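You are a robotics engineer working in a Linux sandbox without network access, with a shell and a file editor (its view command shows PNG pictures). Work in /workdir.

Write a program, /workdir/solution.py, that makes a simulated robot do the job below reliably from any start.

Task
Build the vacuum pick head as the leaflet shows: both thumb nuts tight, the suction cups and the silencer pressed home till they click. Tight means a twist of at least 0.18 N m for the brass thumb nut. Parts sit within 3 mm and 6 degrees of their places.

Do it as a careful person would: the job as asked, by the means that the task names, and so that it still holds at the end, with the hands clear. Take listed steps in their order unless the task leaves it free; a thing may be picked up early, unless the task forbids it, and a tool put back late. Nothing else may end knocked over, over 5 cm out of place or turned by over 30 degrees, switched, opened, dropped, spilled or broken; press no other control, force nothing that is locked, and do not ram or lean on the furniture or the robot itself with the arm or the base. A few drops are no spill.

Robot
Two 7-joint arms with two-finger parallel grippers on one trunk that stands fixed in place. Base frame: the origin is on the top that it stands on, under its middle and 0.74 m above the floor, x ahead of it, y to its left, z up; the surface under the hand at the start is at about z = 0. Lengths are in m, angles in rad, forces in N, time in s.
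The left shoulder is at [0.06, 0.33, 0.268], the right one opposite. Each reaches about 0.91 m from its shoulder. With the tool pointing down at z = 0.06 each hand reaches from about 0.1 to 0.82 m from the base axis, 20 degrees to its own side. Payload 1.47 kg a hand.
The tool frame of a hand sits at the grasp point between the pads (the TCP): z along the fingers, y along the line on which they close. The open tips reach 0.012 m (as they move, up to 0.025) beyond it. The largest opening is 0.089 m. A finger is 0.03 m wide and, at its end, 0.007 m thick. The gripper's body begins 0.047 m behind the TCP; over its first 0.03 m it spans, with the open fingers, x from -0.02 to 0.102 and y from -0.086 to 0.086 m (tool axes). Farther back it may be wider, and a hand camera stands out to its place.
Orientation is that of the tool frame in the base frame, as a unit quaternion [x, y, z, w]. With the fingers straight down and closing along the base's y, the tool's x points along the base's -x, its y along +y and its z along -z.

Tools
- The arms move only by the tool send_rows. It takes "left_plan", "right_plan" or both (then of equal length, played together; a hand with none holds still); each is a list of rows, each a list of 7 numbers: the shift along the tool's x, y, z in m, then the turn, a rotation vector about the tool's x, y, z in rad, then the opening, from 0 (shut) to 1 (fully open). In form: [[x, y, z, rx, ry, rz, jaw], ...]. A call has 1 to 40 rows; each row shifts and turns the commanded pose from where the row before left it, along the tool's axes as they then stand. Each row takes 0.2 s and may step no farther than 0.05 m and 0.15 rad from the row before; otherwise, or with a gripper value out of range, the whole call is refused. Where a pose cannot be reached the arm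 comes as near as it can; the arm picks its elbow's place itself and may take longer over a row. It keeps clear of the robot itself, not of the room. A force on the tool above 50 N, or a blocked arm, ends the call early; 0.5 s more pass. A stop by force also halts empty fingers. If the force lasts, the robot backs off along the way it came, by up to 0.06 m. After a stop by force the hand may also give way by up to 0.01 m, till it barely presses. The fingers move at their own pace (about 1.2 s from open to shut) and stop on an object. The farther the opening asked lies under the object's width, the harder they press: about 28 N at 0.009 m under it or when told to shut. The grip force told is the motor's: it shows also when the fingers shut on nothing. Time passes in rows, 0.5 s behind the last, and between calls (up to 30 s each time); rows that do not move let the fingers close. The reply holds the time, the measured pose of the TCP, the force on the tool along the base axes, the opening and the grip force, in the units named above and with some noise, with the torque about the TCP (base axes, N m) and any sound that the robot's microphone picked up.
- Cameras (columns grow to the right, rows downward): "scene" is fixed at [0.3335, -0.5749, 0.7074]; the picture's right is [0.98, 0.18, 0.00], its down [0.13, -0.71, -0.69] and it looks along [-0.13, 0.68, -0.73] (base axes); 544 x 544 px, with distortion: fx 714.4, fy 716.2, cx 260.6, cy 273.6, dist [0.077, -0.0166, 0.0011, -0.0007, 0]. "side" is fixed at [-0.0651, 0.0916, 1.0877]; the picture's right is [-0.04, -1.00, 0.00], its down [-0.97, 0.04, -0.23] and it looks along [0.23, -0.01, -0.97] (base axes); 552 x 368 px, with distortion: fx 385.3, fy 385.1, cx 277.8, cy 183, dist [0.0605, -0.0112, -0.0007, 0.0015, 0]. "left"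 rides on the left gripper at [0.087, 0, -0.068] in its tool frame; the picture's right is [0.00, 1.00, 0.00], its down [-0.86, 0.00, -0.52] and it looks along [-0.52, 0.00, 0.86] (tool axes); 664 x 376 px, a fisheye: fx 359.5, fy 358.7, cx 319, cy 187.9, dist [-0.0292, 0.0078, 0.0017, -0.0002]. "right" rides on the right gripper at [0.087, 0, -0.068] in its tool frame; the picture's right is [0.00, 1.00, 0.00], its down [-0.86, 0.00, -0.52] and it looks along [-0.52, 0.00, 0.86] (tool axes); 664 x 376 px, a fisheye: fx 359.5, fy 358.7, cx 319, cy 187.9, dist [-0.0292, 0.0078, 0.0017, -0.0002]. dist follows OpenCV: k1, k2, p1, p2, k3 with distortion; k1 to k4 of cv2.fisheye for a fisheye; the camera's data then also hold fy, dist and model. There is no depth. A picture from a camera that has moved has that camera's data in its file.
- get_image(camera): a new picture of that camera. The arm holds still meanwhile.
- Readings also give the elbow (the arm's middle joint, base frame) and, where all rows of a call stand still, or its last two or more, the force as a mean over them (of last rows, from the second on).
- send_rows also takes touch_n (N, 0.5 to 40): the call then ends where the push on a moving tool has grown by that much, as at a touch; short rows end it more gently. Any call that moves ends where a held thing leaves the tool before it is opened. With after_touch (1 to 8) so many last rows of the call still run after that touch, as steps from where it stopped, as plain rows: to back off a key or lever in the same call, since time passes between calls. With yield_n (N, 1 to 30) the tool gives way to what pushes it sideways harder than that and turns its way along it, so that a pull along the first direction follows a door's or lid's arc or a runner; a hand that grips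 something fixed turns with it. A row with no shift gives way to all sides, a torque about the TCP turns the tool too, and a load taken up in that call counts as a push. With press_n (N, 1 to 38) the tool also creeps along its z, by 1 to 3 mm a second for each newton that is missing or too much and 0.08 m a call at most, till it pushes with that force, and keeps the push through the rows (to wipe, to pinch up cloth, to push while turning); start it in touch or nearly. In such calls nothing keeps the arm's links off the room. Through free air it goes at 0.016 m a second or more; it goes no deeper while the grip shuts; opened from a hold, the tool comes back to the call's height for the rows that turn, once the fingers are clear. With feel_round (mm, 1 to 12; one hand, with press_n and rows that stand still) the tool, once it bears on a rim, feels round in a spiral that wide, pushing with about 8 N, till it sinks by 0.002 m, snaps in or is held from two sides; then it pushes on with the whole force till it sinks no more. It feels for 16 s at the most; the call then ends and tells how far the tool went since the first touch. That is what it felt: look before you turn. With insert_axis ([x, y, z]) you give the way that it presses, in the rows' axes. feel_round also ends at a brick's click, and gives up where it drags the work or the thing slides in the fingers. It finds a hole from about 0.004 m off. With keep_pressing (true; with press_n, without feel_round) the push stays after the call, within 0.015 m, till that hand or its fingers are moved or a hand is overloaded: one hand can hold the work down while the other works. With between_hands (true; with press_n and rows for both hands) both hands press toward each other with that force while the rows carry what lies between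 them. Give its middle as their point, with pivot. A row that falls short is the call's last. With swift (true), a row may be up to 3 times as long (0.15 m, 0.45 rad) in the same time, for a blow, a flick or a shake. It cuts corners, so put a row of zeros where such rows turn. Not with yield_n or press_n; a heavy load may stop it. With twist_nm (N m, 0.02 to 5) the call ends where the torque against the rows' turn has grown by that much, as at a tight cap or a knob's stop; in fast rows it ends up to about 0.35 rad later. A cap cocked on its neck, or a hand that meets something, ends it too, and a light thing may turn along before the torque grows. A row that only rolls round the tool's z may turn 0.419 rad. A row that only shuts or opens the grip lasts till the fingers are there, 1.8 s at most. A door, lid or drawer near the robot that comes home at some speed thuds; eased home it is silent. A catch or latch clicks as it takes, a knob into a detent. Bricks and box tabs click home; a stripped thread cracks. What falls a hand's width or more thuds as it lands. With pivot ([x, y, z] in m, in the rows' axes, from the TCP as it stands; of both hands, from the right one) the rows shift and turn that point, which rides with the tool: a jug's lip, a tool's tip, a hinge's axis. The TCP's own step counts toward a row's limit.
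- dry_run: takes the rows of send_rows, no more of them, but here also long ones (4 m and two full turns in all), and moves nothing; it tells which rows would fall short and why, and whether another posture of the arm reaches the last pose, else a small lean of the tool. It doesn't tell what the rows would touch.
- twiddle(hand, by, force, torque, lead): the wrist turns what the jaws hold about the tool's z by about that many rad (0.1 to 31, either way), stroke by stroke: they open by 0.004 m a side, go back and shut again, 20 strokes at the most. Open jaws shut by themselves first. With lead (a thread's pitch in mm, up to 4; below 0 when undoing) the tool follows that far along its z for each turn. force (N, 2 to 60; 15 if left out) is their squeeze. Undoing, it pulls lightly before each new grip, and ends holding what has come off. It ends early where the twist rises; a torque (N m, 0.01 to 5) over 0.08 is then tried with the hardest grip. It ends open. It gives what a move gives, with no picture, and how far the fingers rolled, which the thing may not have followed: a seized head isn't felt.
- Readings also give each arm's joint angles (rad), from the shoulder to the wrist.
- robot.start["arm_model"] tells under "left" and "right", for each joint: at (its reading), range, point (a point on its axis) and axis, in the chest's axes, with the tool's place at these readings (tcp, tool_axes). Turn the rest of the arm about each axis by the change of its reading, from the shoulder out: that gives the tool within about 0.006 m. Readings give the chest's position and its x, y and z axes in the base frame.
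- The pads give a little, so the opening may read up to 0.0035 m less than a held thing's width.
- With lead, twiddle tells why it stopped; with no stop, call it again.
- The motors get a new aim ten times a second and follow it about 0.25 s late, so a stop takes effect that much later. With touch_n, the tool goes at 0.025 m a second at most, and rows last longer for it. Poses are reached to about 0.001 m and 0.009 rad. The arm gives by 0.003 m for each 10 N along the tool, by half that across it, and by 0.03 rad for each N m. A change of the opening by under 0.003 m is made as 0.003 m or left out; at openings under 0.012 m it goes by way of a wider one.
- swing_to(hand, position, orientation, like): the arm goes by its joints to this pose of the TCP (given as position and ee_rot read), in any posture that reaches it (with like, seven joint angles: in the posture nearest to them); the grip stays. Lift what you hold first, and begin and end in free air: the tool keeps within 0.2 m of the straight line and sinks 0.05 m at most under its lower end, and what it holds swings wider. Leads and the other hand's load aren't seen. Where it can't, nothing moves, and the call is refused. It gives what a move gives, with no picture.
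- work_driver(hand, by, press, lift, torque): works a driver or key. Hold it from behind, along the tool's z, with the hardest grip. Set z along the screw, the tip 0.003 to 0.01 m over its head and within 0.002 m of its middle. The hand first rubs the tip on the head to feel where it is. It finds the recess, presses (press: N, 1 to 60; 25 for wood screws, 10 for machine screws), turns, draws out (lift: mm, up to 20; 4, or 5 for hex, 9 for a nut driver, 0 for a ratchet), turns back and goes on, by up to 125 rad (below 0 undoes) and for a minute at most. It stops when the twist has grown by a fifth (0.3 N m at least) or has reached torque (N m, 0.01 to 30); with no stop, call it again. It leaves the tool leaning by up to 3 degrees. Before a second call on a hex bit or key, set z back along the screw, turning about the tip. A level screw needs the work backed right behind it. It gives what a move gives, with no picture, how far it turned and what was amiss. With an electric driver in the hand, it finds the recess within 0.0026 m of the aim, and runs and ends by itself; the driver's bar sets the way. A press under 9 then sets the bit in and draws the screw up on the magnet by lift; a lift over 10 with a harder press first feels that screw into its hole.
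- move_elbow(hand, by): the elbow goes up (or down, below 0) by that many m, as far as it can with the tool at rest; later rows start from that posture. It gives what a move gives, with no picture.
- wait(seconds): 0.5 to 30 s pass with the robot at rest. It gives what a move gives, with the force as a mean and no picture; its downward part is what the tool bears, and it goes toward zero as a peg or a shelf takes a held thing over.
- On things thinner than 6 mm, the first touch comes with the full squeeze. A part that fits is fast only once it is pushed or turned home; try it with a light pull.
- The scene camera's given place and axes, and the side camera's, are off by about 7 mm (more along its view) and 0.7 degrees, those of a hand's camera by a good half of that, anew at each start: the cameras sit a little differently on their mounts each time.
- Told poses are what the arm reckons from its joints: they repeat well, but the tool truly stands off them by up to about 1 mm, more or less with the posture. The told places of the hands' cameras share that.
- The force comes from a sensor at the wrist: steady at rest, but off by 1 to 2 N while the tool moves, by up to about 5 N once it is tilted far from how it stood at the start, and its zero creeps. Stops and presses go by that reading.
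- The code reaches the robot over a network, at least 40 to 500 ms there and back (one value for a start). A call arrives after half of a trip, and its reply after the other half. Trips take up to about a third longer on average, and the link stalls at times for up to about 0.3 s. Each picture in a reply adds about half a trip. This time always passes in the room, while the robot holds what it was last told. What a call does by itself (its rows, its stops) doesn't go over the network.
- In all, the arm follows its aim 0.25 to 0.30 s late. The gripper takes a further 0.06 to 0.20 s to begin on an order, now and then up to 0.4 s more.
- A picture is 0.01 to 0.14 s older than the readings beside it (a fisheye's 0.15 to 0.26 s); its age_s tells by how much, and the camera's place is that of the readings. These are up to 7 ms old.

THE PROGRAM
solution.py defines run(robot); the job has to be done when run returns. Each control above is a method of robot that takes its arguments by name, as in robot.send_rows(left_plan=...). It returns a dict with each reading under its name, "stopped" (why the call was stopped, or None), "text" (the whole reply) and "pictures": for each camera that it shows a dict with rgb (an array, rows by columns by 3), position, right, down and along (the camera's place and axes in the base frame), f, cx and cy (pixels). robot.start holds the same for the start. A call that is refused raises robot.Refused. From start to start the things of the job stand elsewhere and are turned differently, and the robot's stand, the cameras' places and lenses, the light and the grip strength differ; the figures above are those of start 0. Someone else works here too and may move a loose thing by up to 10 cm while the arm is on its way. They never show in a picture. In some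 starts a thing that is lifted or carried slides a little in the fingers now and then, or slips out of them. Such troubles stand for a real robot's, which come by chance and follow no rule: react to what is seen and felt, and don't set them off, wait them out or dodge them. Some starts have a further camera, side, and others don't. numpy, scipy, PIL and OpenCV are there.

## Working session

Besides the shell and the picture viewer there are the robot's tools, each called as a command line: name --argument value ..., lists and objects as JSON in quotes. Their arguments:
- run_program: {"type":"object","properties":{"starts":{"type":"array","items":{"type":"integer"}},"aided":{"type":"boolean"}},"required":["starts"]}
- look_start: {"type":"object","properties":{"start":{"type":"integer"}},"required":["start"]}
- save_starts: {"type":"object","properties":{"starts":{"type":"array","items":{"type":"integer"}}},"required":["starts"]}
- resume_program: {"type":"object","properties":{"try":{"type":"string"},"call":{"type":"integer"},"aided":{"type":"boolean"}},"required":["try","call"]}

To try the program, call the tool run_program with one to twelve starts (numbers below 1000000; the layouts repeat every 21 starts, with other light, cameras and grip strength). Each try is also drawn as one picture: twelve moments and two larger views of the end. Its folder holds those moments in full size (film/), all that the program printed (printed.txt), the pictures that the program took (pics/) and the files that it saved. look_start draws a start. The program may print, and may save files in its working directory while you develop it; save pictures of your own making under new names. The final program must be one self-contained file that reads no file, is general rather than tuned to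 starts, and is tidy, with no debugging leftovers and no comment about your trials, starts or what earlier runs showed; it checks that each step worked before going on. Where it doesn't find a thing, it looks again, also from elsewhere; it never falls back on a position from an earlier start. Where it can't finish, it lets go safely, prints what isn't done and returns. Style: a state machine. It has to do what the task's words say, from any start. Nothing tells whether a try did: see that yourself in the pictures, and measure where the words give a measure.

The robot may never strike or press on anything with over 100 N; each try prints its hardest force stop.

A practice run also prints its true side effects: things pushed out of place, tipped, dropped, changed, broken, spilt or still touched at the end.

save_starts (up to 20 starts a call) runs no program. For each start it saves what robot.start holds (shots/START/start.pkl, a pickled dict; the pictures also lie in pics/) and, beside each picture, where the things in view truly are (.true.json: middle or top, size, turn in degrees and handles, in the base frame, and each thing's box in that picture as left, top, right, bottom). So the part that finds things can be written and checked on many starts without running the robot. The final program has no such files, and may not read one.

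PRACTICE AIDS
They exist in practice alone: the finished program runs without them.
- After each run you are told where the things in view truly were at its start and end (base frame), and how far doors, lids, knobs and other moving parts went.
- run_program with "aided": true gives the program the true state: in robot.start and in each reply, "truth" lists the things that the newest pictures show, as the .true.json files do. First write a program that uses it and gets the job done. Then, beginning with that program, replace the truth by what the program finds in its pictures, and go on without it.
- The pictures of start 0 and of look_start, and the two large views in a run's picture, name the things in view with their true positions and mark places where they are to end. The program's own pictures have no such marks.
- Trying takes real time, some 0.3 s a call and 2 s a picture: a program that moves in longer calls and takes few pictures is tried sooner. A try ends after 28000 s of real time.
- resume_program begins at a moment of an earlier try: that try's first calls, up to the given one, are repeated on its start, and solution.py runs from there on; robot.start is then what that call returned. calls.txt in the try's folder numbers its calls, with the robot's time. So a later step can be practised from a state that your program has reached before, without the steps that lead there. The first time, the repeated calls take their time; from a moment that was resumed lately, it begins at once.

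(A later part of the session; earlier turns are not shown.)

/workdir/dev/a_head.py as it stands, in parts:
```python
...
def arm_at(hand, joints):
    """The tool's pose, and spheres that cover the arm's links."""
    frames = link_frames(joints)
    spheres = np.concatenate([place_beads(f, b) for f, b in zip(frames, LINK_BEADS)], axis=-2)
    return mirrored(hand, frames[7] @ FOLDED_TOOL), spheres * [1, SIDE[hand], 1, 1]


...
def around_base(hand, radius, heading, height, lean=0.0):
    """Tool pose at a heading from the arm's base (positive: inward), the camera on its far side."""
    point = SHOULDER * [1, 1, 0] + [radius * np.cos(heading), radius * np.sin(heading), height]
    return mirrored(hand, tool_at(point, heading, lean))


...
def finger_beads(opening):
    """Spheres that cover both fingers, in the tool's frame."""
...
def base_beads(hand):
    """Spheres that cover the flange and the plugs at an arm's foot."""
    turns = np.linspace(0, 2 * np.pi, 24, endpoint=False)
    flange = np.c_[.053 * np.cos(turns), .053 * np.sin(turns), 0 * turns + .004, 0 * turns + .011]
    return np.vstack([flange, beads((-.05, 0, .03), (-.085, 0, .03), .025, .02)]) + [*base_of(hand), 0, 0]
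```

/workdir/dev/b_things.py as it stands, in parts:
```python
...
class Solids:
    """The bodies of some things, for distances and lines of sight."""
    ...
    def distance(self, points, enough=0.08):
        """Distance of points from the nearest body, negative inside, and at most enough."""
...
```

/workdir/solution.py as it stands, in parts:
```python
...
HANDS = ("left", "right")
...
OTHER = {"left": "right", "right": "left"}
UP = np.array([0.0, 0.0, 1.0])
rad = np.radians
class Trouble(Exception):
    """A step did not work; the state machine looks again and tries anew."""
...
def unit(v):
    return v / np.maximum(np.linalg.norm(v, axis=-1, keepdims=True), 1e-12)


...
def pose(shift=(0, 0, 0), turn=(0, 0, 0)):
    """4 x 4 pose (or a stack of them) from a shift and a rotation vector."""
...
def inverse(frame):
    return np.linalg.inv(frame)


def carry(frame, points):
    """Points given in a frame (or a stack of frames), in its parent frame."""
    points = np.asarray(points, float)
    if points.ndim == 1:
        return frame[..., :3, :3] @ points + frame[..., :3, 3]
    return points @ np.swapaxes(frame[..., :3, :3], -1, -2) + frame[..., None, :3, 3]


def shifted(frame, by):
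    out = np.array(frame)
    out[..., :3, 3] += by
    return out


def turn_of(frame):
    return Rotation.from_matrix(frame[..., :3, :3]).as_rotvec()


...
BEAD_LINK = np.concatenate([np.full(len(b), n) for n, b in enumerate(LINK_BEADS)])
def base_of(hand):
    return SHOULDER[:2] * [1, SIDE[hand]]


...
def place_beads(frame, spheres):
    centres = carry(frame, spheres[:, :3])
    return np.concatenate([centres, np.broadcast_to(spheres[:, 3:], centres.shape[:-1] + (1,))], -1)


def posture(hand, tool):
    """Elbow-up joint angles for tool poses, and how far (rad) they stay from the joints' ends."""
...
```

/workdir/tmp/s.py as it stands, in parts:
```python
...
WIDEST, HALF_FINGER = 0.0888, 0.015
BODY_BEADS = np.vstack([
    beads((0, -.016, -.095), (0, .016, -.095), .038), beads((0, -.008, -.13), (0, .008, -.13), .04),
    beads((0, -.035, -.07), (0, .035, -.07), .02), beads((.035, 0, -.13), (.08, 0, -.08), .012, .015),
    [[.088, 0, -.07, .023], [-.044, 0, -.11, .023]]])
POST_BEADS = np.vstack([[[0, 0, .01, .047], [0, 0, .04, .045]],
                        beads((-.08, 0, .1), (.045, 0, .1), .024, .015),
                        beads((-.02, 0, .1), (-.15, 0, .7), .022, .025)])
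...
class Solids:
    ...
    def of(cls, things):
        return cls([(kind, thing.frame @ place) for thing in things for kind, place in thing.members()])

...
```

```bash
cd /workdir; cat > dev/d_plan.py <<'E'


# ------------------------------------------------------------ planning ways

FIXED_BEADS = np.vstack([POST_BEADS, base_beads("left"), base_beads("right")])
NO_LOAD = np.zeros((0, 4))
ROOMY, HIGH = 0.02, 0.33


def parked(hand):
    return around_base(hand, 0.38, rad(-130), 0.35)


def arm_beads(hand, joints):
    """Spheres that cover an arm and its hand."""
    tool, links = arm_at(hand, joints)
    return np.vstack([links, place_beads(tool, BODY_BEADS), place_beads(tool, finger_beads(WIDEST / 2))])


class Space:
    """What one arm has to keep clear of: the table, some things and the rest of the robot."""

    def __init__(self, hand, things, other_joints):
        self.hand, self.solids = hand, Solids.of(things)
        robot = np.vstack([FIXED_BEADS, arm_beads(OTHER[hand], other_joints)])
        self.tree, self.radii = cKDTree(robot[:, :3]), np.r_[robot[:, 3], 0]

    def gap(self, joints, opening, load=NO_LOAD, low=False):
        """The room to spare for each set of joint angles; with low, the fingers may be at the table."""
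        tools, links = arm_at(self.hand, joints)
        groups = [(place_beads(tools, np.vstack([finger_beads(opening), load])), 0.001, 0.004),
                  (place_beads(tools, BODY_BEADS), 0.007, 0.015), (links[:, BEAD_LINK > 2], 0.012, 0.015)]
        gaps = [np.full(len(tools), ROOMY)]
        for spheres, from_things, from_robot in groups:
            centres, radii = spheres[..., :3], spheres[..., 3]
            enough = radii.max() + from_things + ROOMY
            gaps.append(np.min(self.solids.distance(centres, enough) - radii, axis=1) - from_things)
            far, index = self.tree.query(centres, 2, distance_upper_bound=enough + 0.05)
            gaps.append(np.min(np.min(far - self.radii[index], axis=2) - radii, axis=1) - from_robot)
            if not low or spheres is not groups[0][0]:
                gaps.append(np.min(centres[..., 2] - radii, axis=1) - from_things)
        front = np.concatenate([groups[0][0][:, ::4], groups[1][0], links[:, BEAD_LINK == 6]], axis=1)[:, :, None]
        back = links[:, None, BEAD_LINK < 3]
        apart = np.linalg.norm(front[..., :3] - back[..., :3], axis=-1) - front[..., 3] - back[..., 3]
        return np.min(gaps + [apart.min(axis=(1, 2)) - 0.015], axis=0)

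    def free(self, start, end, opening, load):
        """Whether a swing keeps its distance; near its ends it need be no roomier than they are."""
        count = int(np.abs(end - start).max() / 0.06) + 3
        way = np.linspace(start, end, count)
        gaps = self.gap(way, opening, load)
        steps = np.linalg.norm(np.diff(arm_at(self.hand, way)[0][:, :3, 3], axis=0), axis=1)
        gone = np.r_[0, np.cumsum(steps)]
        needed = np.minimum(gaps[0] + 0.1 * gone, max(gaps[-1], 0) + 0.1 * (gone[-1] - gone))
        return np.all(gaps >= np.minimum(needed, ROOMY) - 0.002)

    def route(self, start, goal, opening, load=NO_LOAD):
        """The quickest chain of swings from joint angles to a tool pose, as joint angles."""
        stops = []
        for tool in (arm_at(self.hand, start)[0], goal):
            outward = np.r_[tool[:2, 3] - base_of(self.hand), 0]
            inward = unit(outward) * np.clip(np.linalg.norm(outward), 0.3, 0.45) - outward
            stops += [shifted(tool, pull * inward + max(rise, 0) * UP)
                      for pull, rise in ((0, 0.07), (1, 0.07), (0, HIGH - tool[2, 3]), (1, HIGH - tool[2, 3]))]
        stops += [around_base(self.hand, 0.33, heading, HIGH) for heading in rad([-100, -50, 0, 45, 85])]
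        joints, room = posture(self.hand, np.array([goal] + stops))
        nodes = np.vstack([joints[0], start, joints[1:][room[1:] > 0]])
        queue, done = [(0.0, 0.0, [1])], set()
        while queue:
            _, spent, chain = heapq.heappop(queue)
            last = chain[-1]
            if last in done or (len(chain) > 1 and not self.free(nodes[chain[-2]], nodes[last], opening, load)):
                continue
            if last == 0:
                return [piece for a, b in zip(chain, chain[1:]) for piece in self.pieces(nodes[a], nodes[b])]
            done.add(last)
            for n in set(range(len(nodes))) - done:
                cost = spent + 1 + np.abs(nodes[n] - nodes[last]).max()
                heapq.heappush(queue, (cost + np.abs(nodes[n] - nodes[0]).max() + (n > 0), cost, chain + [n]))
        raise Trouble("there is no free way for the arm")

    def pieces(self, start, end):
        """A swing, halved till each piece stays near its straight line."""
        points = arm_at(self.hand, np.linspace(start, end, 13))[0][:, :3, 3]
        bulge = np.linalg.norm(points - np.linspace(points[0], points[-1], 13), axis=1).max()
        if bulge < 0.16 and points[:, 2].min() > min(points[0, 2], points[-1, 2]) - 0.035:
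            return [end]
        return self.pieces(start, (start + end) / 2) + self.pieces((start + end) / 2, end)
E
cat > dev/e_arms.py <<'E'


# ------------------------------------------------------------ driving an arm

class Arm:
    """One arm: the pose and opening it was last told, and its newest readings."""

    def __init__(self, robot, hand):
        self.robot, self.hand = robot, hand
        self.note(robot.start)
        self.aim, self.width = self.tool, self.opening
        self.mount, self.tint = MOUNT, None

    def note(self, reply):
        def read(name):
            return np.array(reply[f"{self.hand}_{name}"], float)
        self.tool = pose(read("position"), Rotation.from_quat(read("ee_rot")).as_rotvec())
        self.joints, self.opening = read("joint angles"), float(read("opening"))
        self.force, self.torque = read("force"), read("wrist_torque")
        self.heard = str(reply.get("heard") or "")

    def call(self, control, **arguments):
        """Use a control and take its readings; tells whether it was stopped."""
        try:
            reply = getattr(self.robot, control)(**arguments)
        except self.robot.Refused as refusal:
            raise Trouble(f"{control} was refused: {refusal}") from refusal
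        self.note(reply)
        if reply["stopped"] or "press_n" in arguments:
            self.aim = self.tool
        return bool(reply["stopped"])

    def plan(self, rows):
        jaw = min(self.width / WIDEST, 1.0)
        return {f"{self.hand}_plan": [[*map(float, row), jaw] for row in rows]}

    def send(self, rows, **options):
        return self.call("send_rows", **self.plan(rows), **options)

    def rows(self, way, step):
        """Rows that lead in straight lines through some poses."""
        rows = []
        for start, end in zip([self.aim, *way], way):
            change = inverse(start) @ end
            shift, turn = change[:3, 3], turn_of(change)
            count = int(max(1, np.ceil(np.linalg.norm(shift) / step), np.ceil(np.linalg.norm(turn) / 0.14)))
            rows += [np.r_[carry(pose(turn=-turn * n / count), shift), turn] / count for n in range(count)]
        return rows

    def reaches(self, way):
        reply = self.robot.dry_run(**self.plan(self.rows(way, 0.03)))
        return "every row is in reach" in reply["text"]

    def move(self, *way, step=0.03):
        rows, self.aim = self.rows(way, step), way[-1]
        if self.send(rows) or np.linalg.norm(self.tool[:3, 3] - self.aim[:3, 3]) > 0.008:
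            raise Trouble("a move was stopped")

    def feel(self, goal, force, step=0.004):
        """Move toward a pose till the push grows by a force; tells whether it did."""
        rows, self.aim = self.rows([goal], step), goal
        return self.send(rows, touch_n=force)

    def swing(self, joints, tool=None):
        tool = arm_at(self.hand, joints)[0] if tool is None else tool
        if self.call("swing_to", hand=self.hand, position=tool[:3, 3].tolist(), like=joints.tolist(),
                     orientation=Rotation.from_matrix(tool[:3, :3]).as_quat().tolist()):
            raise Trouble("a swing was stopped")
        self.aim = tool

    def grip(self, width):
        if abs(width - self.width) > 0.001:
            self.width = width
            self.send([np.zeros(6)])

    def picture(self):
        self.call("wait", seconds=0.5)
        return self.robot.get_image(camera=self.hand)["pictures"][self.hand]
E
cat > dev/x_survey.py <<'E'


import pickle
def run(robot):
    arms={h:Arm(robot,h) for h in HANDS}; log=[]; last={}
    class R:
        Refused=robot.Refused; start=robot.start
        def __getattr__(s,n):
            def f(**k):
                r=getattr(robot,n)(**k)
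                if 'left_position' in r: last.update({k:v for k,v in r.items() if k not in('pictures','truth','text')})
                if n=='get_image': log.append(dict(cam=k['camera'],tag='',pic=r['pictures'][k['camera']],read=dict(last),truth=r.get('truth')))
                if n=='swing_to':
                    e=np.abs(np.array(r[k['hand']+'_joint angles'])-k['like']).max()
                    if e>.15: print('posture off',round(e,2))
                if r.get('stopped'): print(n,r['stopped'])
                return r
            return f
    for a in arms.values(): a.robot=R()
    def travel(a,T):
        way=Space(a.hand,[],arms[OTHER[a.hand]].joints).route(a.joints,T,a.opening)
        for q in way[:-1]: a.swing(q)
        a.swing(way[-1],T); return len(way)
    try:
        for a in arms.values(): a.move(shifted(a.aim,max(HIGH-a.aim[2,3],.001)*UP))
        first,second=sorted(arms.values(),key=lambda a:a.joints[0])
        n=[travel(first,parked(first.hand))]
        S=[(64,0.0),(11,.03),(-42,.06),(-95,.0888)]
        for a,order in((second,S),(first,S[::-1])):
            for hd,w in order:
                n.append(travel(a,around_base(a.hand,.33,rad(hd),HIGH,rad(12)))); a.grip(w); a.picture()
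            if a is second: n.append(travel(a,parked(a.hand)))
        print(n,last['clock'])
    except Trouble as t: print('TROUBLE',t)
    pickle.dump(log,open('log.pkl','wb'))
E
cat dev/[a-e]_*.py dev/x_survey.py > solution.py
cat > tmp/t8.py <<'E'
exec(open('tmp/lib.py').read())
for s in range(21):
    d=pickle.load(open(f'shots/{s}/start.pkl','rb'));J={h:np.array(d[h+'_joint angles']) for h in HANDS}
    t=time.time();first,second=sorted(HANDS,key=lambda h:J[h][0]);n=[];zmin=1
    def travel(h,T):
        global zmin
        w=Space(h,[],J[OTHER[h]]).route(J[h],T,.08)
        for q in w:
            zmin=min(zmin,arm_at(h,np.linspace(J[h],q,10))[0][:,2,3].min()); J[h]=q
        n.append(len(w))
    try:
        travel(first,parked(first))
        for h,o in((second,(64,11,-42,-95)),(first,(-95,-42,11,64))):
            for hd in o: travel(h,around_base(h,.33,rad(hd),HIGH,rad(12)))
            if h==second: travel(h,parked(h))
    except Trouble as e: print(e)
    print(s,n,round(zmin,3),[round(d[h+'_position'][2],2) for h in HANDS],round(time.time()-t,2))
print(posture('right',parked('right')))
E
python tmp/t8.py
```

```text
0 [2, 1, 1, 1, 1, 1, 1, 1, 1, 1] 0.271 [0.28, 0.27] 0.05
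1 [1, 1, 1, 1, 1, 1, 1, 1, 1, 1] 0.223 [0.22, 0.35] 0.04
2 [1, 1, 1, 1, 1, 1, 1, 1, 1, 1] 0.269 [0.27, 0.32] 0.05
3 [2, 1, 1, 1, 1, 1, 1, 1, 1, 1] 0.289 [0.29, 0.32] 0.05
4 [2, 1, 1, 1, 1, 1, 1, 1, 1, 1] 0.261 [0.26, 0.32] 0.05
5 [1, 1, 1, 1, 1, 1, 1, 1, 1, 1] 0.324 [0.34, 0.32] 0.04
6 [2, 1, 1, 1, 1, 1, 1, 1, 1, 1] 0.277 [0.28, 0.33] 0.05
7 [1, 1, 1, 1, 1, 1, 1, 1, 1, 1] 0.246 [0.25, 0.31] 0.04
8 [2, 1, 1, 1, 1, 1, 1, 1, 1, 1] 0.305 [0.3, 0.34] 0.05
9 [2, 1, 1, 1, 1, 1, 1, 1, 1, 1] 0.259 [0.26, 0.27] 0.05
10 [2, 1, 1, 1, 1, 1, 1, 1, 1, 1] 0.243 [0.28, 0.24] 0.05
11 [2, 1, 1, 1, 1, 1, 1, 1, 1, 1] 0.279 [0.31, 0.28] 0.05
12 [1, 1, 1, 1, 1, 1, 1, 1, 1, 1] 0.326 [0.35, 0.33] 0.04
13 [1, 1, 1, 1, 1, 1, 1, 1, 1, 1] 0.327 [0.33, 0.34] 0.04
14 [2, 1, 1, 1, 1, 1, 1, 1, 1, 1] 0.262 [0.32, 0.26] 0.05
15 [1, 1, 1, 1, 1, 1, 1, 1, 1, 1] 0.305 [0.3, 0.34] 0.04
16 [1, 1, 1, 1, 1, 1, 1, 1, 1, 1] 0.329 [0.33, 0.35] 0.04
17 [1, 1, 1, 1, 1, 1, 1, 1, 1, 1] 0.315 [0.33, 0.32] 0.04
18 [2, 1, 1, 1, 1, 1, 1, 1, 1, 1] 0.306 [0.35, 0.31] 0.05
19 [1, 1, 1, 1, 1, 1, 1, 1, 1, 1] 0.257 [0.3, 0.26] 0.04
20 [1, 1, 1, 1, 1, 1, 1, 1, 1, 1] 0.323 [0.35, 0.32] 0.04
(array([-2.26892803e+00, -3.30512454e-01, -0.00000000e+00,  2.02451643e+00,
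       -1.28358448e-16,  1.44758868e+00,  5.55111512e-17]), np.float64(0.33107197240737163))
```

run_program --starts '[21,22,23,24,25,26,27,28,29,30,32]' --aided true

```text
start 21: the program ran to its end; ended at 51 s after 36 calls; force stops 0; side effects: none; picture: runs/009_start21/film.png
truly, at the start (base frame, m): sintered filter middle [0.086, 0.188, 0.007], turned 98.0 degrees; hard gasket middle [0.146, 0.509, 0.016], turned -104.0 degrees; cup plate middle [0.284, 0.415, 0.017], turned 62.0 degrees; brass thumb nut middle [0.329, -0.019, 0.008], turned -9.0 degrees; brass thumb nut middle [0.071, 0.05, 0.008], turned 70.0 degrees; suction cup middle [0.009, 0.226, 0.012], turned 172.0 degrees; suction cup middle [0.343, -0.138, 0.012], turned 131.0 degrees; suction cup middle [0.281, 0.267, 0.012], turned 166.0 degrees; suction cup middle [0.159, -0.252, 0.012], turned 103.0 degrees; suction cup middle [0.091, 0.023, 0.007], turned 29.0 degrees; plug-in silencer middle [0.079, -0.158, 0.02], turned -20.0 degrees; pick head leaflet middle [0.482, 0.109, 0.133], turned -94.0 degrees; peg board middle [0.25, -0.075, 0.011], turned -90.0 degrees; plate rest middle [0.19, 0.498, 0.007], turned -104.0 degrees; vacuum manifold middle [0.16, 0.235, 0.024], turned -90.0 degrees
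truly, at the end (base frame, m): sintered filter middle [0.086, 0.188, 0.007], turned 98.0 degrees; hard gasket middle [0.146, 0.509, 0.016], turned -104.0 degrees; cup plate middle [0.284, 0.415, 0.017], turned 62.0 degrees; brass thumb nut middle [0.329, -0.019, 0.008], turned -9.0 degrees; brass thumb nut middle [0.071, 0.05, 0.008], turned 70.0 degrees; suction cup middle [0.009, 0.226, 0.012], turned 172.0 degrees; suction cup middle [0.343, -0.138, 0.012], turned 131.0 degrees; suction cup middle [0.281, 0.267, 0.012], turned 166.0 degrees; suction cup middle [0.159, -0.252, 0.012], turned 103.0 degrees; suction cup middle [0.091, 0.023, 0.007], turned 29.0 degrees; plug-in silencer middle [0.079, -0.158, 0.02], turned -20.0 degrees; peg board middle [0.25, -0.075, 0.011], turned -90.0 degrees; pick head leaflet middle [0.482, 0.109, 0.133], turned -94.0 degrees; vacuum manifold middle [0.16, 0.235, 0.024], turned -90.0 degrees
[2, 1, 1, 1, 1, 1, 1, 1, 1, 1] 51.0

start 22: the program ran to its end; ended at 60 s after 35 calls; force stops 0; side effects: none; picture: runs/009_start22/film.png
truly, at the start (base frame, m): sintered filter middle [0.029, -0.634, 0.007], turned 47.0 degrees; hard gasket middle [0.211, 0.042, 0.016], turned -73.0 degrees; cup plate middle [0.265, 0.109, 0.022], turned 120.0 degrees; brass thumb nut middle [0.059, -0.444, 0.008], turned -12.0 degrees; brass thumb nut middle [0.083, -0.497, 0.008], turned 74.0 degrees; suction cup middle [0.251, -0.654, 0.012], turned -31.0 degrees; suction cup middle [0.101, -0.222, 0.012], turned -8.0 degrees; suction cup middle [0.117, -0.672, 0.012], turned 9.0 degrees; suction cup middle [0.331, -0.317, 0.012], turned 12.0 degrees; suction cup middle [0.082, -0.615, 0.012], turned -77.0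 degrees; plug-in silencer middle [0.22, -0.302, 0.02], turned -167.0 degrees; pick head leaflet middle [0.516, -0.243, 0.133], turned -93.0 degrees; plate rest middle [0.254, 0.055, 0.007], turned -73.0 degrees; peg board middle [0.217, -0.632, 0.011], turned -97.0 degrees; vacuum manifold middle [0.16, -0.266, 0.024], turned -90.0 degrees
truly, at the end (base frame, m): sintered filter middle [0.029, -0.634, 0.007], turned 47.0 degrees; hard gasket middle [0.211, 0.042, 0.016], turned -73.0 degrees; cup plate middle [0.265, 0.109, 0.022], turned 120.0 degrees; brass thumb nut middle [0.059, -0.444, 0.008], turned -12.0 degrees; brass thumb nut middle [0.083, -0.497, 0.008], turned 74.0 degrees; suction cup middle [0.251, -0.654, 0.012], turned -31.0 degrees; suction cup middle [0.101, -0.222, 0.012], turned -8.0 degrees; suction cup middle [0.117, -0.672, 0.012], turned 9.0 degrees; suction cup middle [0.331, -0.317, 0.012], turned 12.0 degrees; suction cup middle [0.082, -0.615, 0.012], turned -77.0 degrees; plug-in silencer middle [0.22, -0.302, 0.02], turned -167.0 degrees; plate rest middle [0.254, 0.055, 0.007], turned -73.0 degrees; vacuum manifold middle [0.16, -0.266, 0.024], turned -90.0 degrees; pick head leaflet middle [0.516, -0.243, 0.133], turned -93.0 degrees
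[1, 1, 1, 1, 1, 1, 1, 1, 1, 1] 59.3

start 23: the program ran to its end; ended at 45 s after 35 calls; force stops 0; side effects: none; picture: runs/009_start23/film.png
truly, at the start (base frame, m): sintered filter middle [0.128, -0.215, 0.007], turned -144.0 degrees; hard gasket middle [0.068, 0.528, 0.016], turned -72.0 degrees; cup plate middle [0.13, 0.606, 0.023], turned -85.0 degrees; brass thumb nut middle [0.377, -0.107, 0.008], turned 59.0 degrees; brass thumb nut middle [0.036, 0.186, 0.008], turned 118.0 degrees; suction cup middle [0.241, -0.233, 0.012], turned 48.0 degrees; suction cup middle [0.228, 0.153, 0.012], turned -111.0 degrees; suction cup middle [0.338, -0.191, 0.012], turned -91.0 degrees; suction cup middle [0.071, 0.107, 0.012], turned 89.0 degrees; suction cup middle [0.224, 0.204, 0.012], turned 138.0 degrees; plug-in silencer middle [0.197, 0.023, 0.02], turned 168.0 degrees; pick head leaflet middle [0.453, 0.262, 0.133], turned -78.0 degrees; peg board middle [0.25, -0.075, 0.011], turned -90.0 degrees; vacuum manifold middle [0.16, 0.235, 0.024], turned -90.0 degrees; plate rest middle [0.111, 0.543, 0.007], turned -72.0 degrees
truly, at the end (base frame, m): sintered filter middle [0.128, -0.215, 0.007], turned -144.0 degrees; hard gasket middle [0.068, 0.528, 0.016], turned -72.0 degrees; cup plate middle [0.13, 0.606, 0.023], turned -85.0 degrees; brass thumb nut middle [0.377, -0.107, 0.008], turned 59.0 degrees; brass thumb nut middle [0.036, 0.186, 0.008], turned 118.0 degrees; suction cup middle [0.241, -0.233, 0.012], turned 48.0 degrees; suction cup middle [0.228, 0.153, 0.012], turned -111.0 degrees; suction cup middle [0.338, -0.191, 0.012], turned -91.0 degrees; suction cup middle [0.071, 0.107, 0.012], turned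 89.0 degrees; suction cup middle [0.224, 0.204, 0.012], turned 138.0 degrees; plug-in silencer middle [0.197, 0.023, 0.02], turned 168.0 degrees; peg board middle [0.25, -0.075, 0.011], turned -90.0 degrees; vacuum manifold middle [0.16, 0.235, 0.024], turned -90.0 degrees; pick head leaflet middle [0.453, 0.262, 0.133], turned -78.0 degrees
[1, 1, 1, 1, 1, 1, 1, 1, 1, 1] 45.0

start 24: the program ran to its end; ended at 52 s after 35 calls; force stops 0; side effects: none; picture: runs/009_start24/film.png
truly, at the start (base frame, m): sintered filter middle [0.078, 0.139, 0.007], turned -96.0 degrees; hard gasket middle [0.027, 0.544, 0.016], turned -81.0 degrees; cup plate middle [0.196, 0.53, 0.01], turned 126.0 degrees; brass thumb nut middle [0.346, 0.025, 0.008], turned -5.0 degrees; brass thumb nut middle [0.242, 0.197, 0.008], turned -164.0 degrees; suction cup middle [0.026, 0.1, 0.012], turned 113.0 degrees; suction cup middle [0.337, 0.311, 0.012], turned 30.0 degrees; suction cup middle [0.007, 0.183, 0.012], turned -136.0 degrees; suction cup middle [0.207, -0.224, 0.012], turned 1.0 degrees; suction cup middle [0.02, -0.143, 0.012], turned 19.0 degrees; plug-in silencer middle [0.073, -0.02, 0.02], turned -38.0 degrees; pick head leaflet middle [0.529, 0.207, 0.133], turned -98.0 degrees; peg board middle [0.25, -0.075, 0.011], turned -90.0 degrees; vacuum manifold middle [0.16, 0.235, 0.024], turned -90.0 degrees; plate rest middle [0.072, 0.551, 0.007], turned -81.0 degrees
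truly, at the end (base frame, m): sintered filter middle [0.078, 0.139, 0.007], turned -96.0 degrees; hard gasket middle [0.027, 0.544, 0.016], turned -81.0 degrees; cup plate middle [0.196, 0.53, 0.01], turned 126.0 degrees; brass thumb nut middle [0.346, 0.025, 0.008], turned -5.0 degrees; brass thumb nut middle [0.242, 0.197, 0.008], turned -164.0 degrees; suction cup middle [0.026, 0.1, 0.012], turned 113.0 degrees; suction cup middle [0.337, 0.311, 0.012], turned 30.0 degrees; suction cup middle [0.007, 0.183, 0.012], turned -136.0 degrees; suction cup middle [0.207, -0.224, 0.012], turned 1.0 degrees; suction cup middle [0.02, -0.143, 0.012], turned 19.0 degrees; plug-in silencer middle [0.073, -0.02, 0.02], turned -38.0 degrees; peg board middle [0.25, -0.075, 0.011], turned -90.0 degrees; vacuum manifold middle [0.16, 0.235, 0.024], turned -90.0 degrees; pick head leaflet middle [0.529, 0.207, 0.133], turned -98.0 degrees
[1, 1, 1, 1, 1, 1, 1, 1, 1, 1] 51.2

start 25: the program ran to its end; ended at 49 s after 35 calls; force stops 0; side effects: none; picture: runs/009_start25/film.png
truly, at the start (base frame, m): sintered filter middle [0.07, -0.193, 0.007], turned 97.0 degrees; hard gasket middle [0.112, 0.556, 0.016], turned -81.0 degrees; cup plate middle [0.261, 0.401, 0.018], turned -84.0 degrees; brass thumb nut middle [0.323, 0.124, 0.008], turned -91.0 degrees; brass thumb nut middle [0.056, 0.076, 0.008], turned 73.0 degrees; suction cup middle [0.319, -0.186, 0.012], turned -167.0 degrees; suction cup middle [0.3, -0.033, 0.012], turned 25.0 degrees; suction cup middle [0.253, 0.153, 0.012], turned 45.0 degrees; suction cup middle [0.178, -0.238, 0.012], turned 131.0 degrees; suction cup middle [0.228, -0.202, 0.028], turned 4.0 degrees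; plug-in silencer middle [0.219, 0.088, 0.02], turned -151.0 degrees; plate rest middle [0.156, 0.563, 0.007], turned -81.0 degrees; pick head leaflet middle [0.489, 0.2, 0.133], turned -87.0 degrees; peg board middle [0.233, -0.088, 0.011], turned -88.0 degrees
truly, at the end (base frame, m): sintered filter middle [0.07, -0.193, 0.007], turned 97.0 degrees; hard gasket middle [0.112, 0.556, 0.016], turned -81.0 degrees; cup plate middle [0.261, 0.401, 0.018], turned -84.0 degrees; brass thumb nut middle [0.323, 0.124, 0.008], turned -91.0 degrees; brass thumb nut middle [0.056, 0.076, 0.008], turned 73.0 degrees; suction cup middle [0.319, -0.186, 0.012], turned -167.0 degrees; suction cup middle [0.3, -0.033, 0.012], turned 25.0 degrees; suction cup middle [0.253, 0.153, 0.012], turned 45.0 degrees; suction cup middle [0.178, -0.238, 0.012], turned 131.0 degrees; suction cup middle [0.228, -0.202, 0.028], turned 4.0 degrees; plug-in silencer middle [0.219, 0.088, 0.02], turned -151.0 degrees; peg board middle [0.233, -0.088, 0.011], turned -88.0 degrees; vacuum manifold middle [0.16, 0.235, 0.024], turned -90.0 degrees; pick head leaflet middle [0.489, 0.2, 0.133], turned -87.0 degrees
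[1, 1, 1, 1, 1, 1, 1, 1, 1, 1] 48.8

start 26: the program ran to its end; ended at 46 s after 35 calls; force stops 0; side effects: none; picture: runs/009_start26/film.png
truly, at the start (base frame, m): sintered filter middle [0.301, 0.4, 0.007], turned 102.0 degrees; hard gasket middle [0.223, -0.137, 0.016], turned 74.0 degrees; cup plate middle [0.163, -0.093, 0.024], turned 69.0 degrees; brass thumb nut middle [0.243, 0.426, 0.008], turned -107.0 degrees; brass thumb nut middle [0.316, 0.246, 0.008], turned -108.0 degrees; suction cup middle [0.292, 0.445, 0.025], turned -111.0 degrees; suction cup middle [0.324, 0.418, 0.012], turned -25.0 degrees; suction cup middle [0.196, 0.584, 0.012], turned 74.0 degrees; suction cup middle [0.016, 0.656, 0.012], turned -175.0 degrees; suction cup middle [0.026, 0.411, 0.012], turned -171.0 degrees; plug-in silencer middle [0.191, 0.619, 0.02], turned -174.0 degrees; peg board middle [0.1, 0.525, 0.011], turned 90.0 degrees; plate rest middle [0.18, -0.124, 0.007], turned 74.0 degrees; vacuum manifold middle [0.19, 0.215, 0.024], turned 90.0 degrees
truly, at the end (base frame, m): sintered filter middle [0.301, 0.4, 0.007], turned 102.0 degrees; hard gasket middle [0.223, -0.137, 0.016], turned 74.0 degrees; cup plate middle [0.163, -0.093, 0.024], turned 69.0 degrees; brass thumb nut middle [0.243, 0.426, 0.008], turned -107.0 degrees; brass thumb nut middle [0.316, 0.246, 0.008], turned -108.0 degrees; suction cup middle [0.292, 0.445, 0.025], turned -111.0 degrees; suction cup middle [0.324, 0.418, 0.012], turned -25.0 degrees; suction cup middle [0.196, 0.584, 0.012], turned 74.0 degrees; suction cup middle [0.016, 0.656, 0.012], turned -175.0 degrees; suction cup middle [0.026, 0.411, 0.012], turned -171.0 degrees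; plug-in silencer middle [0.191, 0.619, 0.02], turned -174.0 degrees; plate rest middle [0.18, -0.124, 0.007], turned 74.0 degrees; vacuum manifold middle [0.19, 0.215, 0.024], turned 90.0 degrees
[1, 1, 1, 1, 1, 1, 1, 1, 1, 1] 45.6

start 27: the program ran to its end; ended at 60 s after 36 calls; force stops 0; side effects: none; picture: runs/009_start27/film.png
truly, at the start (base frame, m): sintered filter middle [0.035, -0.128, 0.007], turned 7.0 degrees; hard gasket middle [0.294, -0.499, 0.016], turned 62.0 degrees; cup plate middle [0.195, -0.507, 0.022], turned -89.0 degrees; brass thumb nut middle [0.204, 0.027, 0.008], turned -144.0 degrees; brass thumb nut middle [0.278, -0.133, 0.008], turned -70.0 degrees; suction cup middle [0.278, -0.057, 0.012], turned -41.0 degrees; suction cup middle [0.259, 0.048, 0.012], turned 85.0 degrees; suction cup middle [0.337, -0.094, 0.012], turned 139.0 degrees; suction cup middle [0.295, 0.156, 0.012], turned 36.0 degrees; suction cup middle [0.28, 0.241, 0.012], turned -163.0 degrees; plug-in silencer middle [0.217, 0.158, 0.02], turned 79.0 degrees; plate rest middle [0.253, -0.478, 0.007], turned 62.0 degrees; vacuum manifold middle [0.19, -0.184, 0.024], turned 90.0 degrees
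truly, at the end (base frame, m): sintered filter middle [0.035, -0.128, 0.007], turned 7.0 degrees; hard gasket middle [0.294, -0.499, 0.016], turned 62.0 degrees; cup plate middle [0.195, -0.507, 0.022], turned -89.0 degrees; brass thumb nut middle [0.204, 0.027, 0.008], turned -144.0 degrees; brass thumb nut middle [0.278, -0.133, 0.008], turned -70.0 degrees; suction cup middle [0.278, -0.057, 0.012], turned -41.0 degrees; suction cup middle [0.259, 0.048, 0.012], turned 85.0 degrees; suction cup middle [0.337, -0.094, 0.012], turned 139.0 degrees; suction cup middle [0.295, 0.156, 0.012], turned 36.0 degrees; suction cup middle [0.28, 0.241, 0.012], turned -163.0 degrees; plug-in silencer middle [0.217, 0.158, 0.02], turned 79.0 degrees; vacuum manifold middle [0.19, -0.184, 0.024], turned 90.0 degrees; peg board middle [0.1, 0.125, 0.011], turned 90.0 degrees; dispenser pump middle [0.065, 0.76, 0.064], turned 90.0 degrees; pump stand middle [0.065, 0.76, 0.04], turned 90.0 degrees
[2, 1, 1, 1, 1, 1, 1, 1, 1, 1] 59.0

start 28: the program ran to its end; ended at 59 s after 35 calls; force stops 0; side effects: none; picture: runs/009_start28/film.png
truly, at the start (base frame, m): sintered filter middle [0.061, -0.722, 0.007], turned 42.0 degrees; hard gasket middle [0.134, 0.056, 0.016], turned -90.0 degrees; cup plate middle [0.277, 0.012, 0.01], turned 114.0 degrees; brass thumb nut middle [0.059, -0.192, 0.008], turned 71.0 degrees; brass thumb nut middle [0.277, -0.403, 0.008], turned -101.0 degrees; suction cup middle [0.085, -0.624, 0.012], turned -37.0 degrees; suction cup middle [0.237, -0.767, 0.012], turned 132.0 degrees; suction cup middle [0.291, -0.285, 0.012], turned 50.0 degrees; suction cup middle [0.107, -0.563, 0.012], turned 164.0 degrees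; suction cup middle [0.229, -0.337, 0.012], turned -133.0 degrees; plug-in silencer middle [0.14, -0.601, 0.02], turned 59.0 degrees; pick head leaflet middle [0.515, -0.228, 0.133], turned -82.0 degrees; plate rest middle [0.179, 0.056, 0.007], turned -90.0 degrees; peg board middle [0.25, -0.575, 0.011], turned -90.0 degrees; vacuum manifold middle [0.16, -0.265, 0.024], turned -90.0 degrees
truly, at the end (base frame, m): sintered filter middle [0.061, -0.722, 0.007], turned 42.0 degrees; hard gasket middle [0.134, 0.056, 0.016], turned -90.0 degrees; cup plate middle [0.277, 0.012, 0.01], turned 114.0 degrees; brass thumb nut middle [0.059, -0.192, 0.008], turned 71.0 degrees; brass thumb nut middle [0.277, -0.403, 0.008], turned -101.0 degrees; suction cup middle [0.085, -0.624, 0.012], turned -37.0 degrees; suction cup middle [0.237, -0.767, 0.012], turned 132.0 degrees; suction cup middle [0.291, -0.285, 0.012], turned 50.0 degrees; suction cup middle [0.107, -0.563, 0.012], turned 164.0 degrees; suction cup middle [0.229, -0.337, 0.012], turned -133.0 degrees; plug-in silencer middle [0.14, -0.601, 0.02], turned 59.0 degrees; plate rest middle [0.179, 0.056, 0.007], turned -90.0 degrees; vacuum manifold middle [0.16, -0.265, 0.024], turned -90.0 degrees; pick head leaflet middle [0.515, -0.228, 0.133], turned -82.0 degrees
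[1, 1, 1, 1, 1, 1, 1, 1, 1, 1] 57.9

start 29: the program ran to its end; ended at 48 s after 36 calls; force stops 0; side effects: none; picture: runs/009_start29/film.png
truly, at the start (base frame, m): sintered filter middle [0.076, -0.07, 0.007], turned -86.0 degrees; hard gasket middle [0.157, 0.56, 0.016], turned -113.0 degrees; cup plate middle [0.24, 0.525, 0.024], turned -113.0 degrees; brass thumb nut middle [0.081, -0.178, 0.008], turned 162.0 degrees; brass thumb nut middle [0.071, 0.048, 0.008], turned 129.0 degrees; suction cup middle [0.032, -0.067, 0.012], turned -1.0 degrees; suction cup middle [0.185, -0.043, 0.012], turned 41.0 degrees; suction cup middle [0.279, 0.129, 0.012], turned -56.0 degrees; suction cup middle [0.254, -0.272, 0.012], turned -178.0 degrees; suction cup middle [0.303, -0.189, 0.012], turned 70.0 degrees; plug-in silencer middle [0.12, -0.068, 0.02], turned -75.0 degrees; pick head leaflet middle [0.486, 0.136, 0.133], turned -97.0 degrees; peg board middle [0.25, -0.075, 0.011], turned -90.0 degrees; vacuum manifold middle [0.16, 0.235, 0.024], turned -90.0 degrees; plate rest middle [0.198, 0.542, 0.007], turned -113.0 degrees
truly, at the end (base frame, m): sintered filter middle [0.076, -0.07, 0.007], turned -86.0 degrees; hard gasket middle [0.157, 0.56, 0.016], turned -113.0 degrees; cup plate middle [0.24, 0.525, 0.024], turned -113.0 degrees; brass thumb nut middle [0.081, -0.178, 0.008], turned 162.0 degrees; brass thumb nut middle [0.071, 0.048, 0.008], turned 129.0 degrees; suction cup middle [0.032, -0.067, 0.012], turned -1.0 degrees; suction cup middle [0.185, -0.043, 0.012], turned 41.0 degrees; suction cup middle [0.279, 0.129, 0.012], turned -56.0 degrees; suction cup middle [0.254, -0.272, 0.012], turned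 -178.0 degrees; suction cup middle [0.303, -0.189, 0.012], turned 70.0 degrees; plug-in silencer middle [0.12, -0.068, 0.02], turned -75.0 degrees; peg board middle [0.25, -0.075, 0.011], turned -90.0 degrees; pick head leaflet middle [0.486, 0.136, 0.133], turned -97.0 degrees; vacuum manifold middle [0.16, 0.235, 0.024], turned -90.0 degrees
[2, 1, 1, 1, 1, 1, 1, 1, 1, 1] 47.4

start 30: the program ran to its end; ended at 44 s after 36 calls; force stops 0; side effects: none; picture: runs/009_start30/film.png
truly, at the start (base frame, m): sintered filter middle [0.351, -0.102, 0.007], turned 60.0 degrees; hard gasket middle [0.147, 0.57, 0.016], turned -92.0 degrees; cup plate middle [0.245, 0.531, 0.024], turned 78.0 degrees; brass thumb nut middle [0.11, 0.032, 0.008], turned -51.0 degrees; brass thumb nut middle [0.136, -0.032, 0.008], turned -165.0 degrees; suction cup middle [0.349, 0.204, 0.012], turned 151.0 degrees; suction cup middle [0.223, -0.172, 0.012], turned 50.0 degrees; suction cup middle [-0.037, 0.121, 0.012], turned -118.0 degrees; suction cup middle [0.203, -0.068, 0.012], turned -90.0 degrees; suction cup middle [0.338, -0.112, 0.025], turned -102.0 degrees; plug-in silencer middle [0.136, -0.226, 0.02], turned -114.0 degrees; pick head leaflet middle [0.496, 0.334, 0.133], turned -86.0 degrees; peg board middle [0.257, -0.062, 0.011], turned -90.0 degrees; vacuum manifold middle [0.16, 0.234, 0.024], turned -90.0 degrees
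truly, at the end (base frame, m): sintered filter middle [0.351, -0.102, 0.007], turned 60.0 degrees; hard gasket middle [0.147, 0.57, 0.016], turned -92.0 degrees; cup plate middle [0.245, 0.531, 0.024], turned 78.0 degrees; brass thumb nut middle [0.11, 0.032, 0.008], turned -51.0 degrees; brass thumb nut middle [0.136, -0.032, 0.008], turned -165.0 degrees; suction cup middle [0.349, 0.204, 0.012], turned 151.0 degrees; suction cup middle [0.223, -0.172, 0.012], turned 50.0 degrees; suction cup middle [-0.037, 0.121, 0.012], turned -118.0 degrees; suction cup middle [0.203, -0.068, 0.012], turned -90.0 degrees; suction cup middle [0.338, -0.112, 0.025], turned -102.0 degrees; plug-in silencer middle [0.136, -0.226, 0.02], turned -114.0 degrees; peg board middle [0.257, -0.062, 0.011], turned -90.0 degrees; vacuum manifold middle [0.16, 0.234, 0.024], turned -90.0 degrees
[2, 1, 1, 1, 1, 1, 1, 1, 1, 1] 44.1

start 32: the program ran to its end; ended at 51 s after 35 calls; force stops 0; side effects: none; picture: runs/009_start32/film.png
truly, at the start (base frame, m): sintered filter middle [0.028, 0.161, 0.007], turned -107.0 degrees; hard gasket middle [0.039, 0.569, 0.016], turned -80.0 degrees; cup plate middle [0.145, 0.562, 0.024], turned 88.0 degrees; brass thumb nut middle [0.079, 0.053, 0.008], turned -105.0 degrees; brass thumb nut middle [0.308, 0.106, 0.008], turned -174.0 degrees; suction cup middle [0.077, 0.051, 0.028], turned -140.0 degrees; suction cup middle [0.083, -0.047, 0.012], turned 33.0 degrees; suction cup middle [0.301, -0.084, 0.012], turned 148.0 degrees; suction cup middle [0.223, -0.006, 0.028], turned 72.0 degrees; suction cup middle [0.346, 0.06, 0.012], turned 155.0 degrees; plug-in silencer middle [0.165, -0.17, 0.02], turned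 -126.0 degrees; pick head leaflet middle [0.507, 0.345, 0.133], turned -103.0 degrees; peg board middle [0.23, -0.111, 0.011], turned -90.0 degrees; vacuum manifold middle [0.16, 0.234, 0.024], turned -90.0 degrees; plate rest middle [0.083, 0.577, 0.007], turned -80.0 degrees
truly, at the end (base frame, m): sintered filter middle [0.028, 0.161, 0.007], turned -107.0 degrees; hard gasket middle [0.039, 0.569, 0.016], turned -80.0 degrees; cup plate middle [0.145, 0.562, 0.024], turned 88.0 degrees; brass thumb nut middle [0.079, 0.053, 0.008], turned -105.0 degrees; brass thumb nut middle [0.308, 0.106, 0.008], turned -174.0 degrees; suction cup middle [0.077, 0.051, 0.028], turned -140.0 degrees; suction cup middle [0.083, -0.047, 0.012], turned 33.0 degrees; suction cup middle [0.301, -0.084, 0.012], turned 148.0 degrees; suction cup middle [0.223, -0.006, 0.028], turned 72.0 degrees; suction cup middle [0.346, 0.06, 0.012], turned 155.0 degrees; plug-in silencer middle [0.165, -0.17, 0.02], turned -126.0 degrees; peg board middle [0.23, -0.111, 0.011], turned -90.0 degrees; vacuum manifold middle [0.16, 0.234, 0.024], turned -90.0 degrees
[1, 1, 1, 1, 1, 1, 1, 1, 1, 1] 50.1
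```

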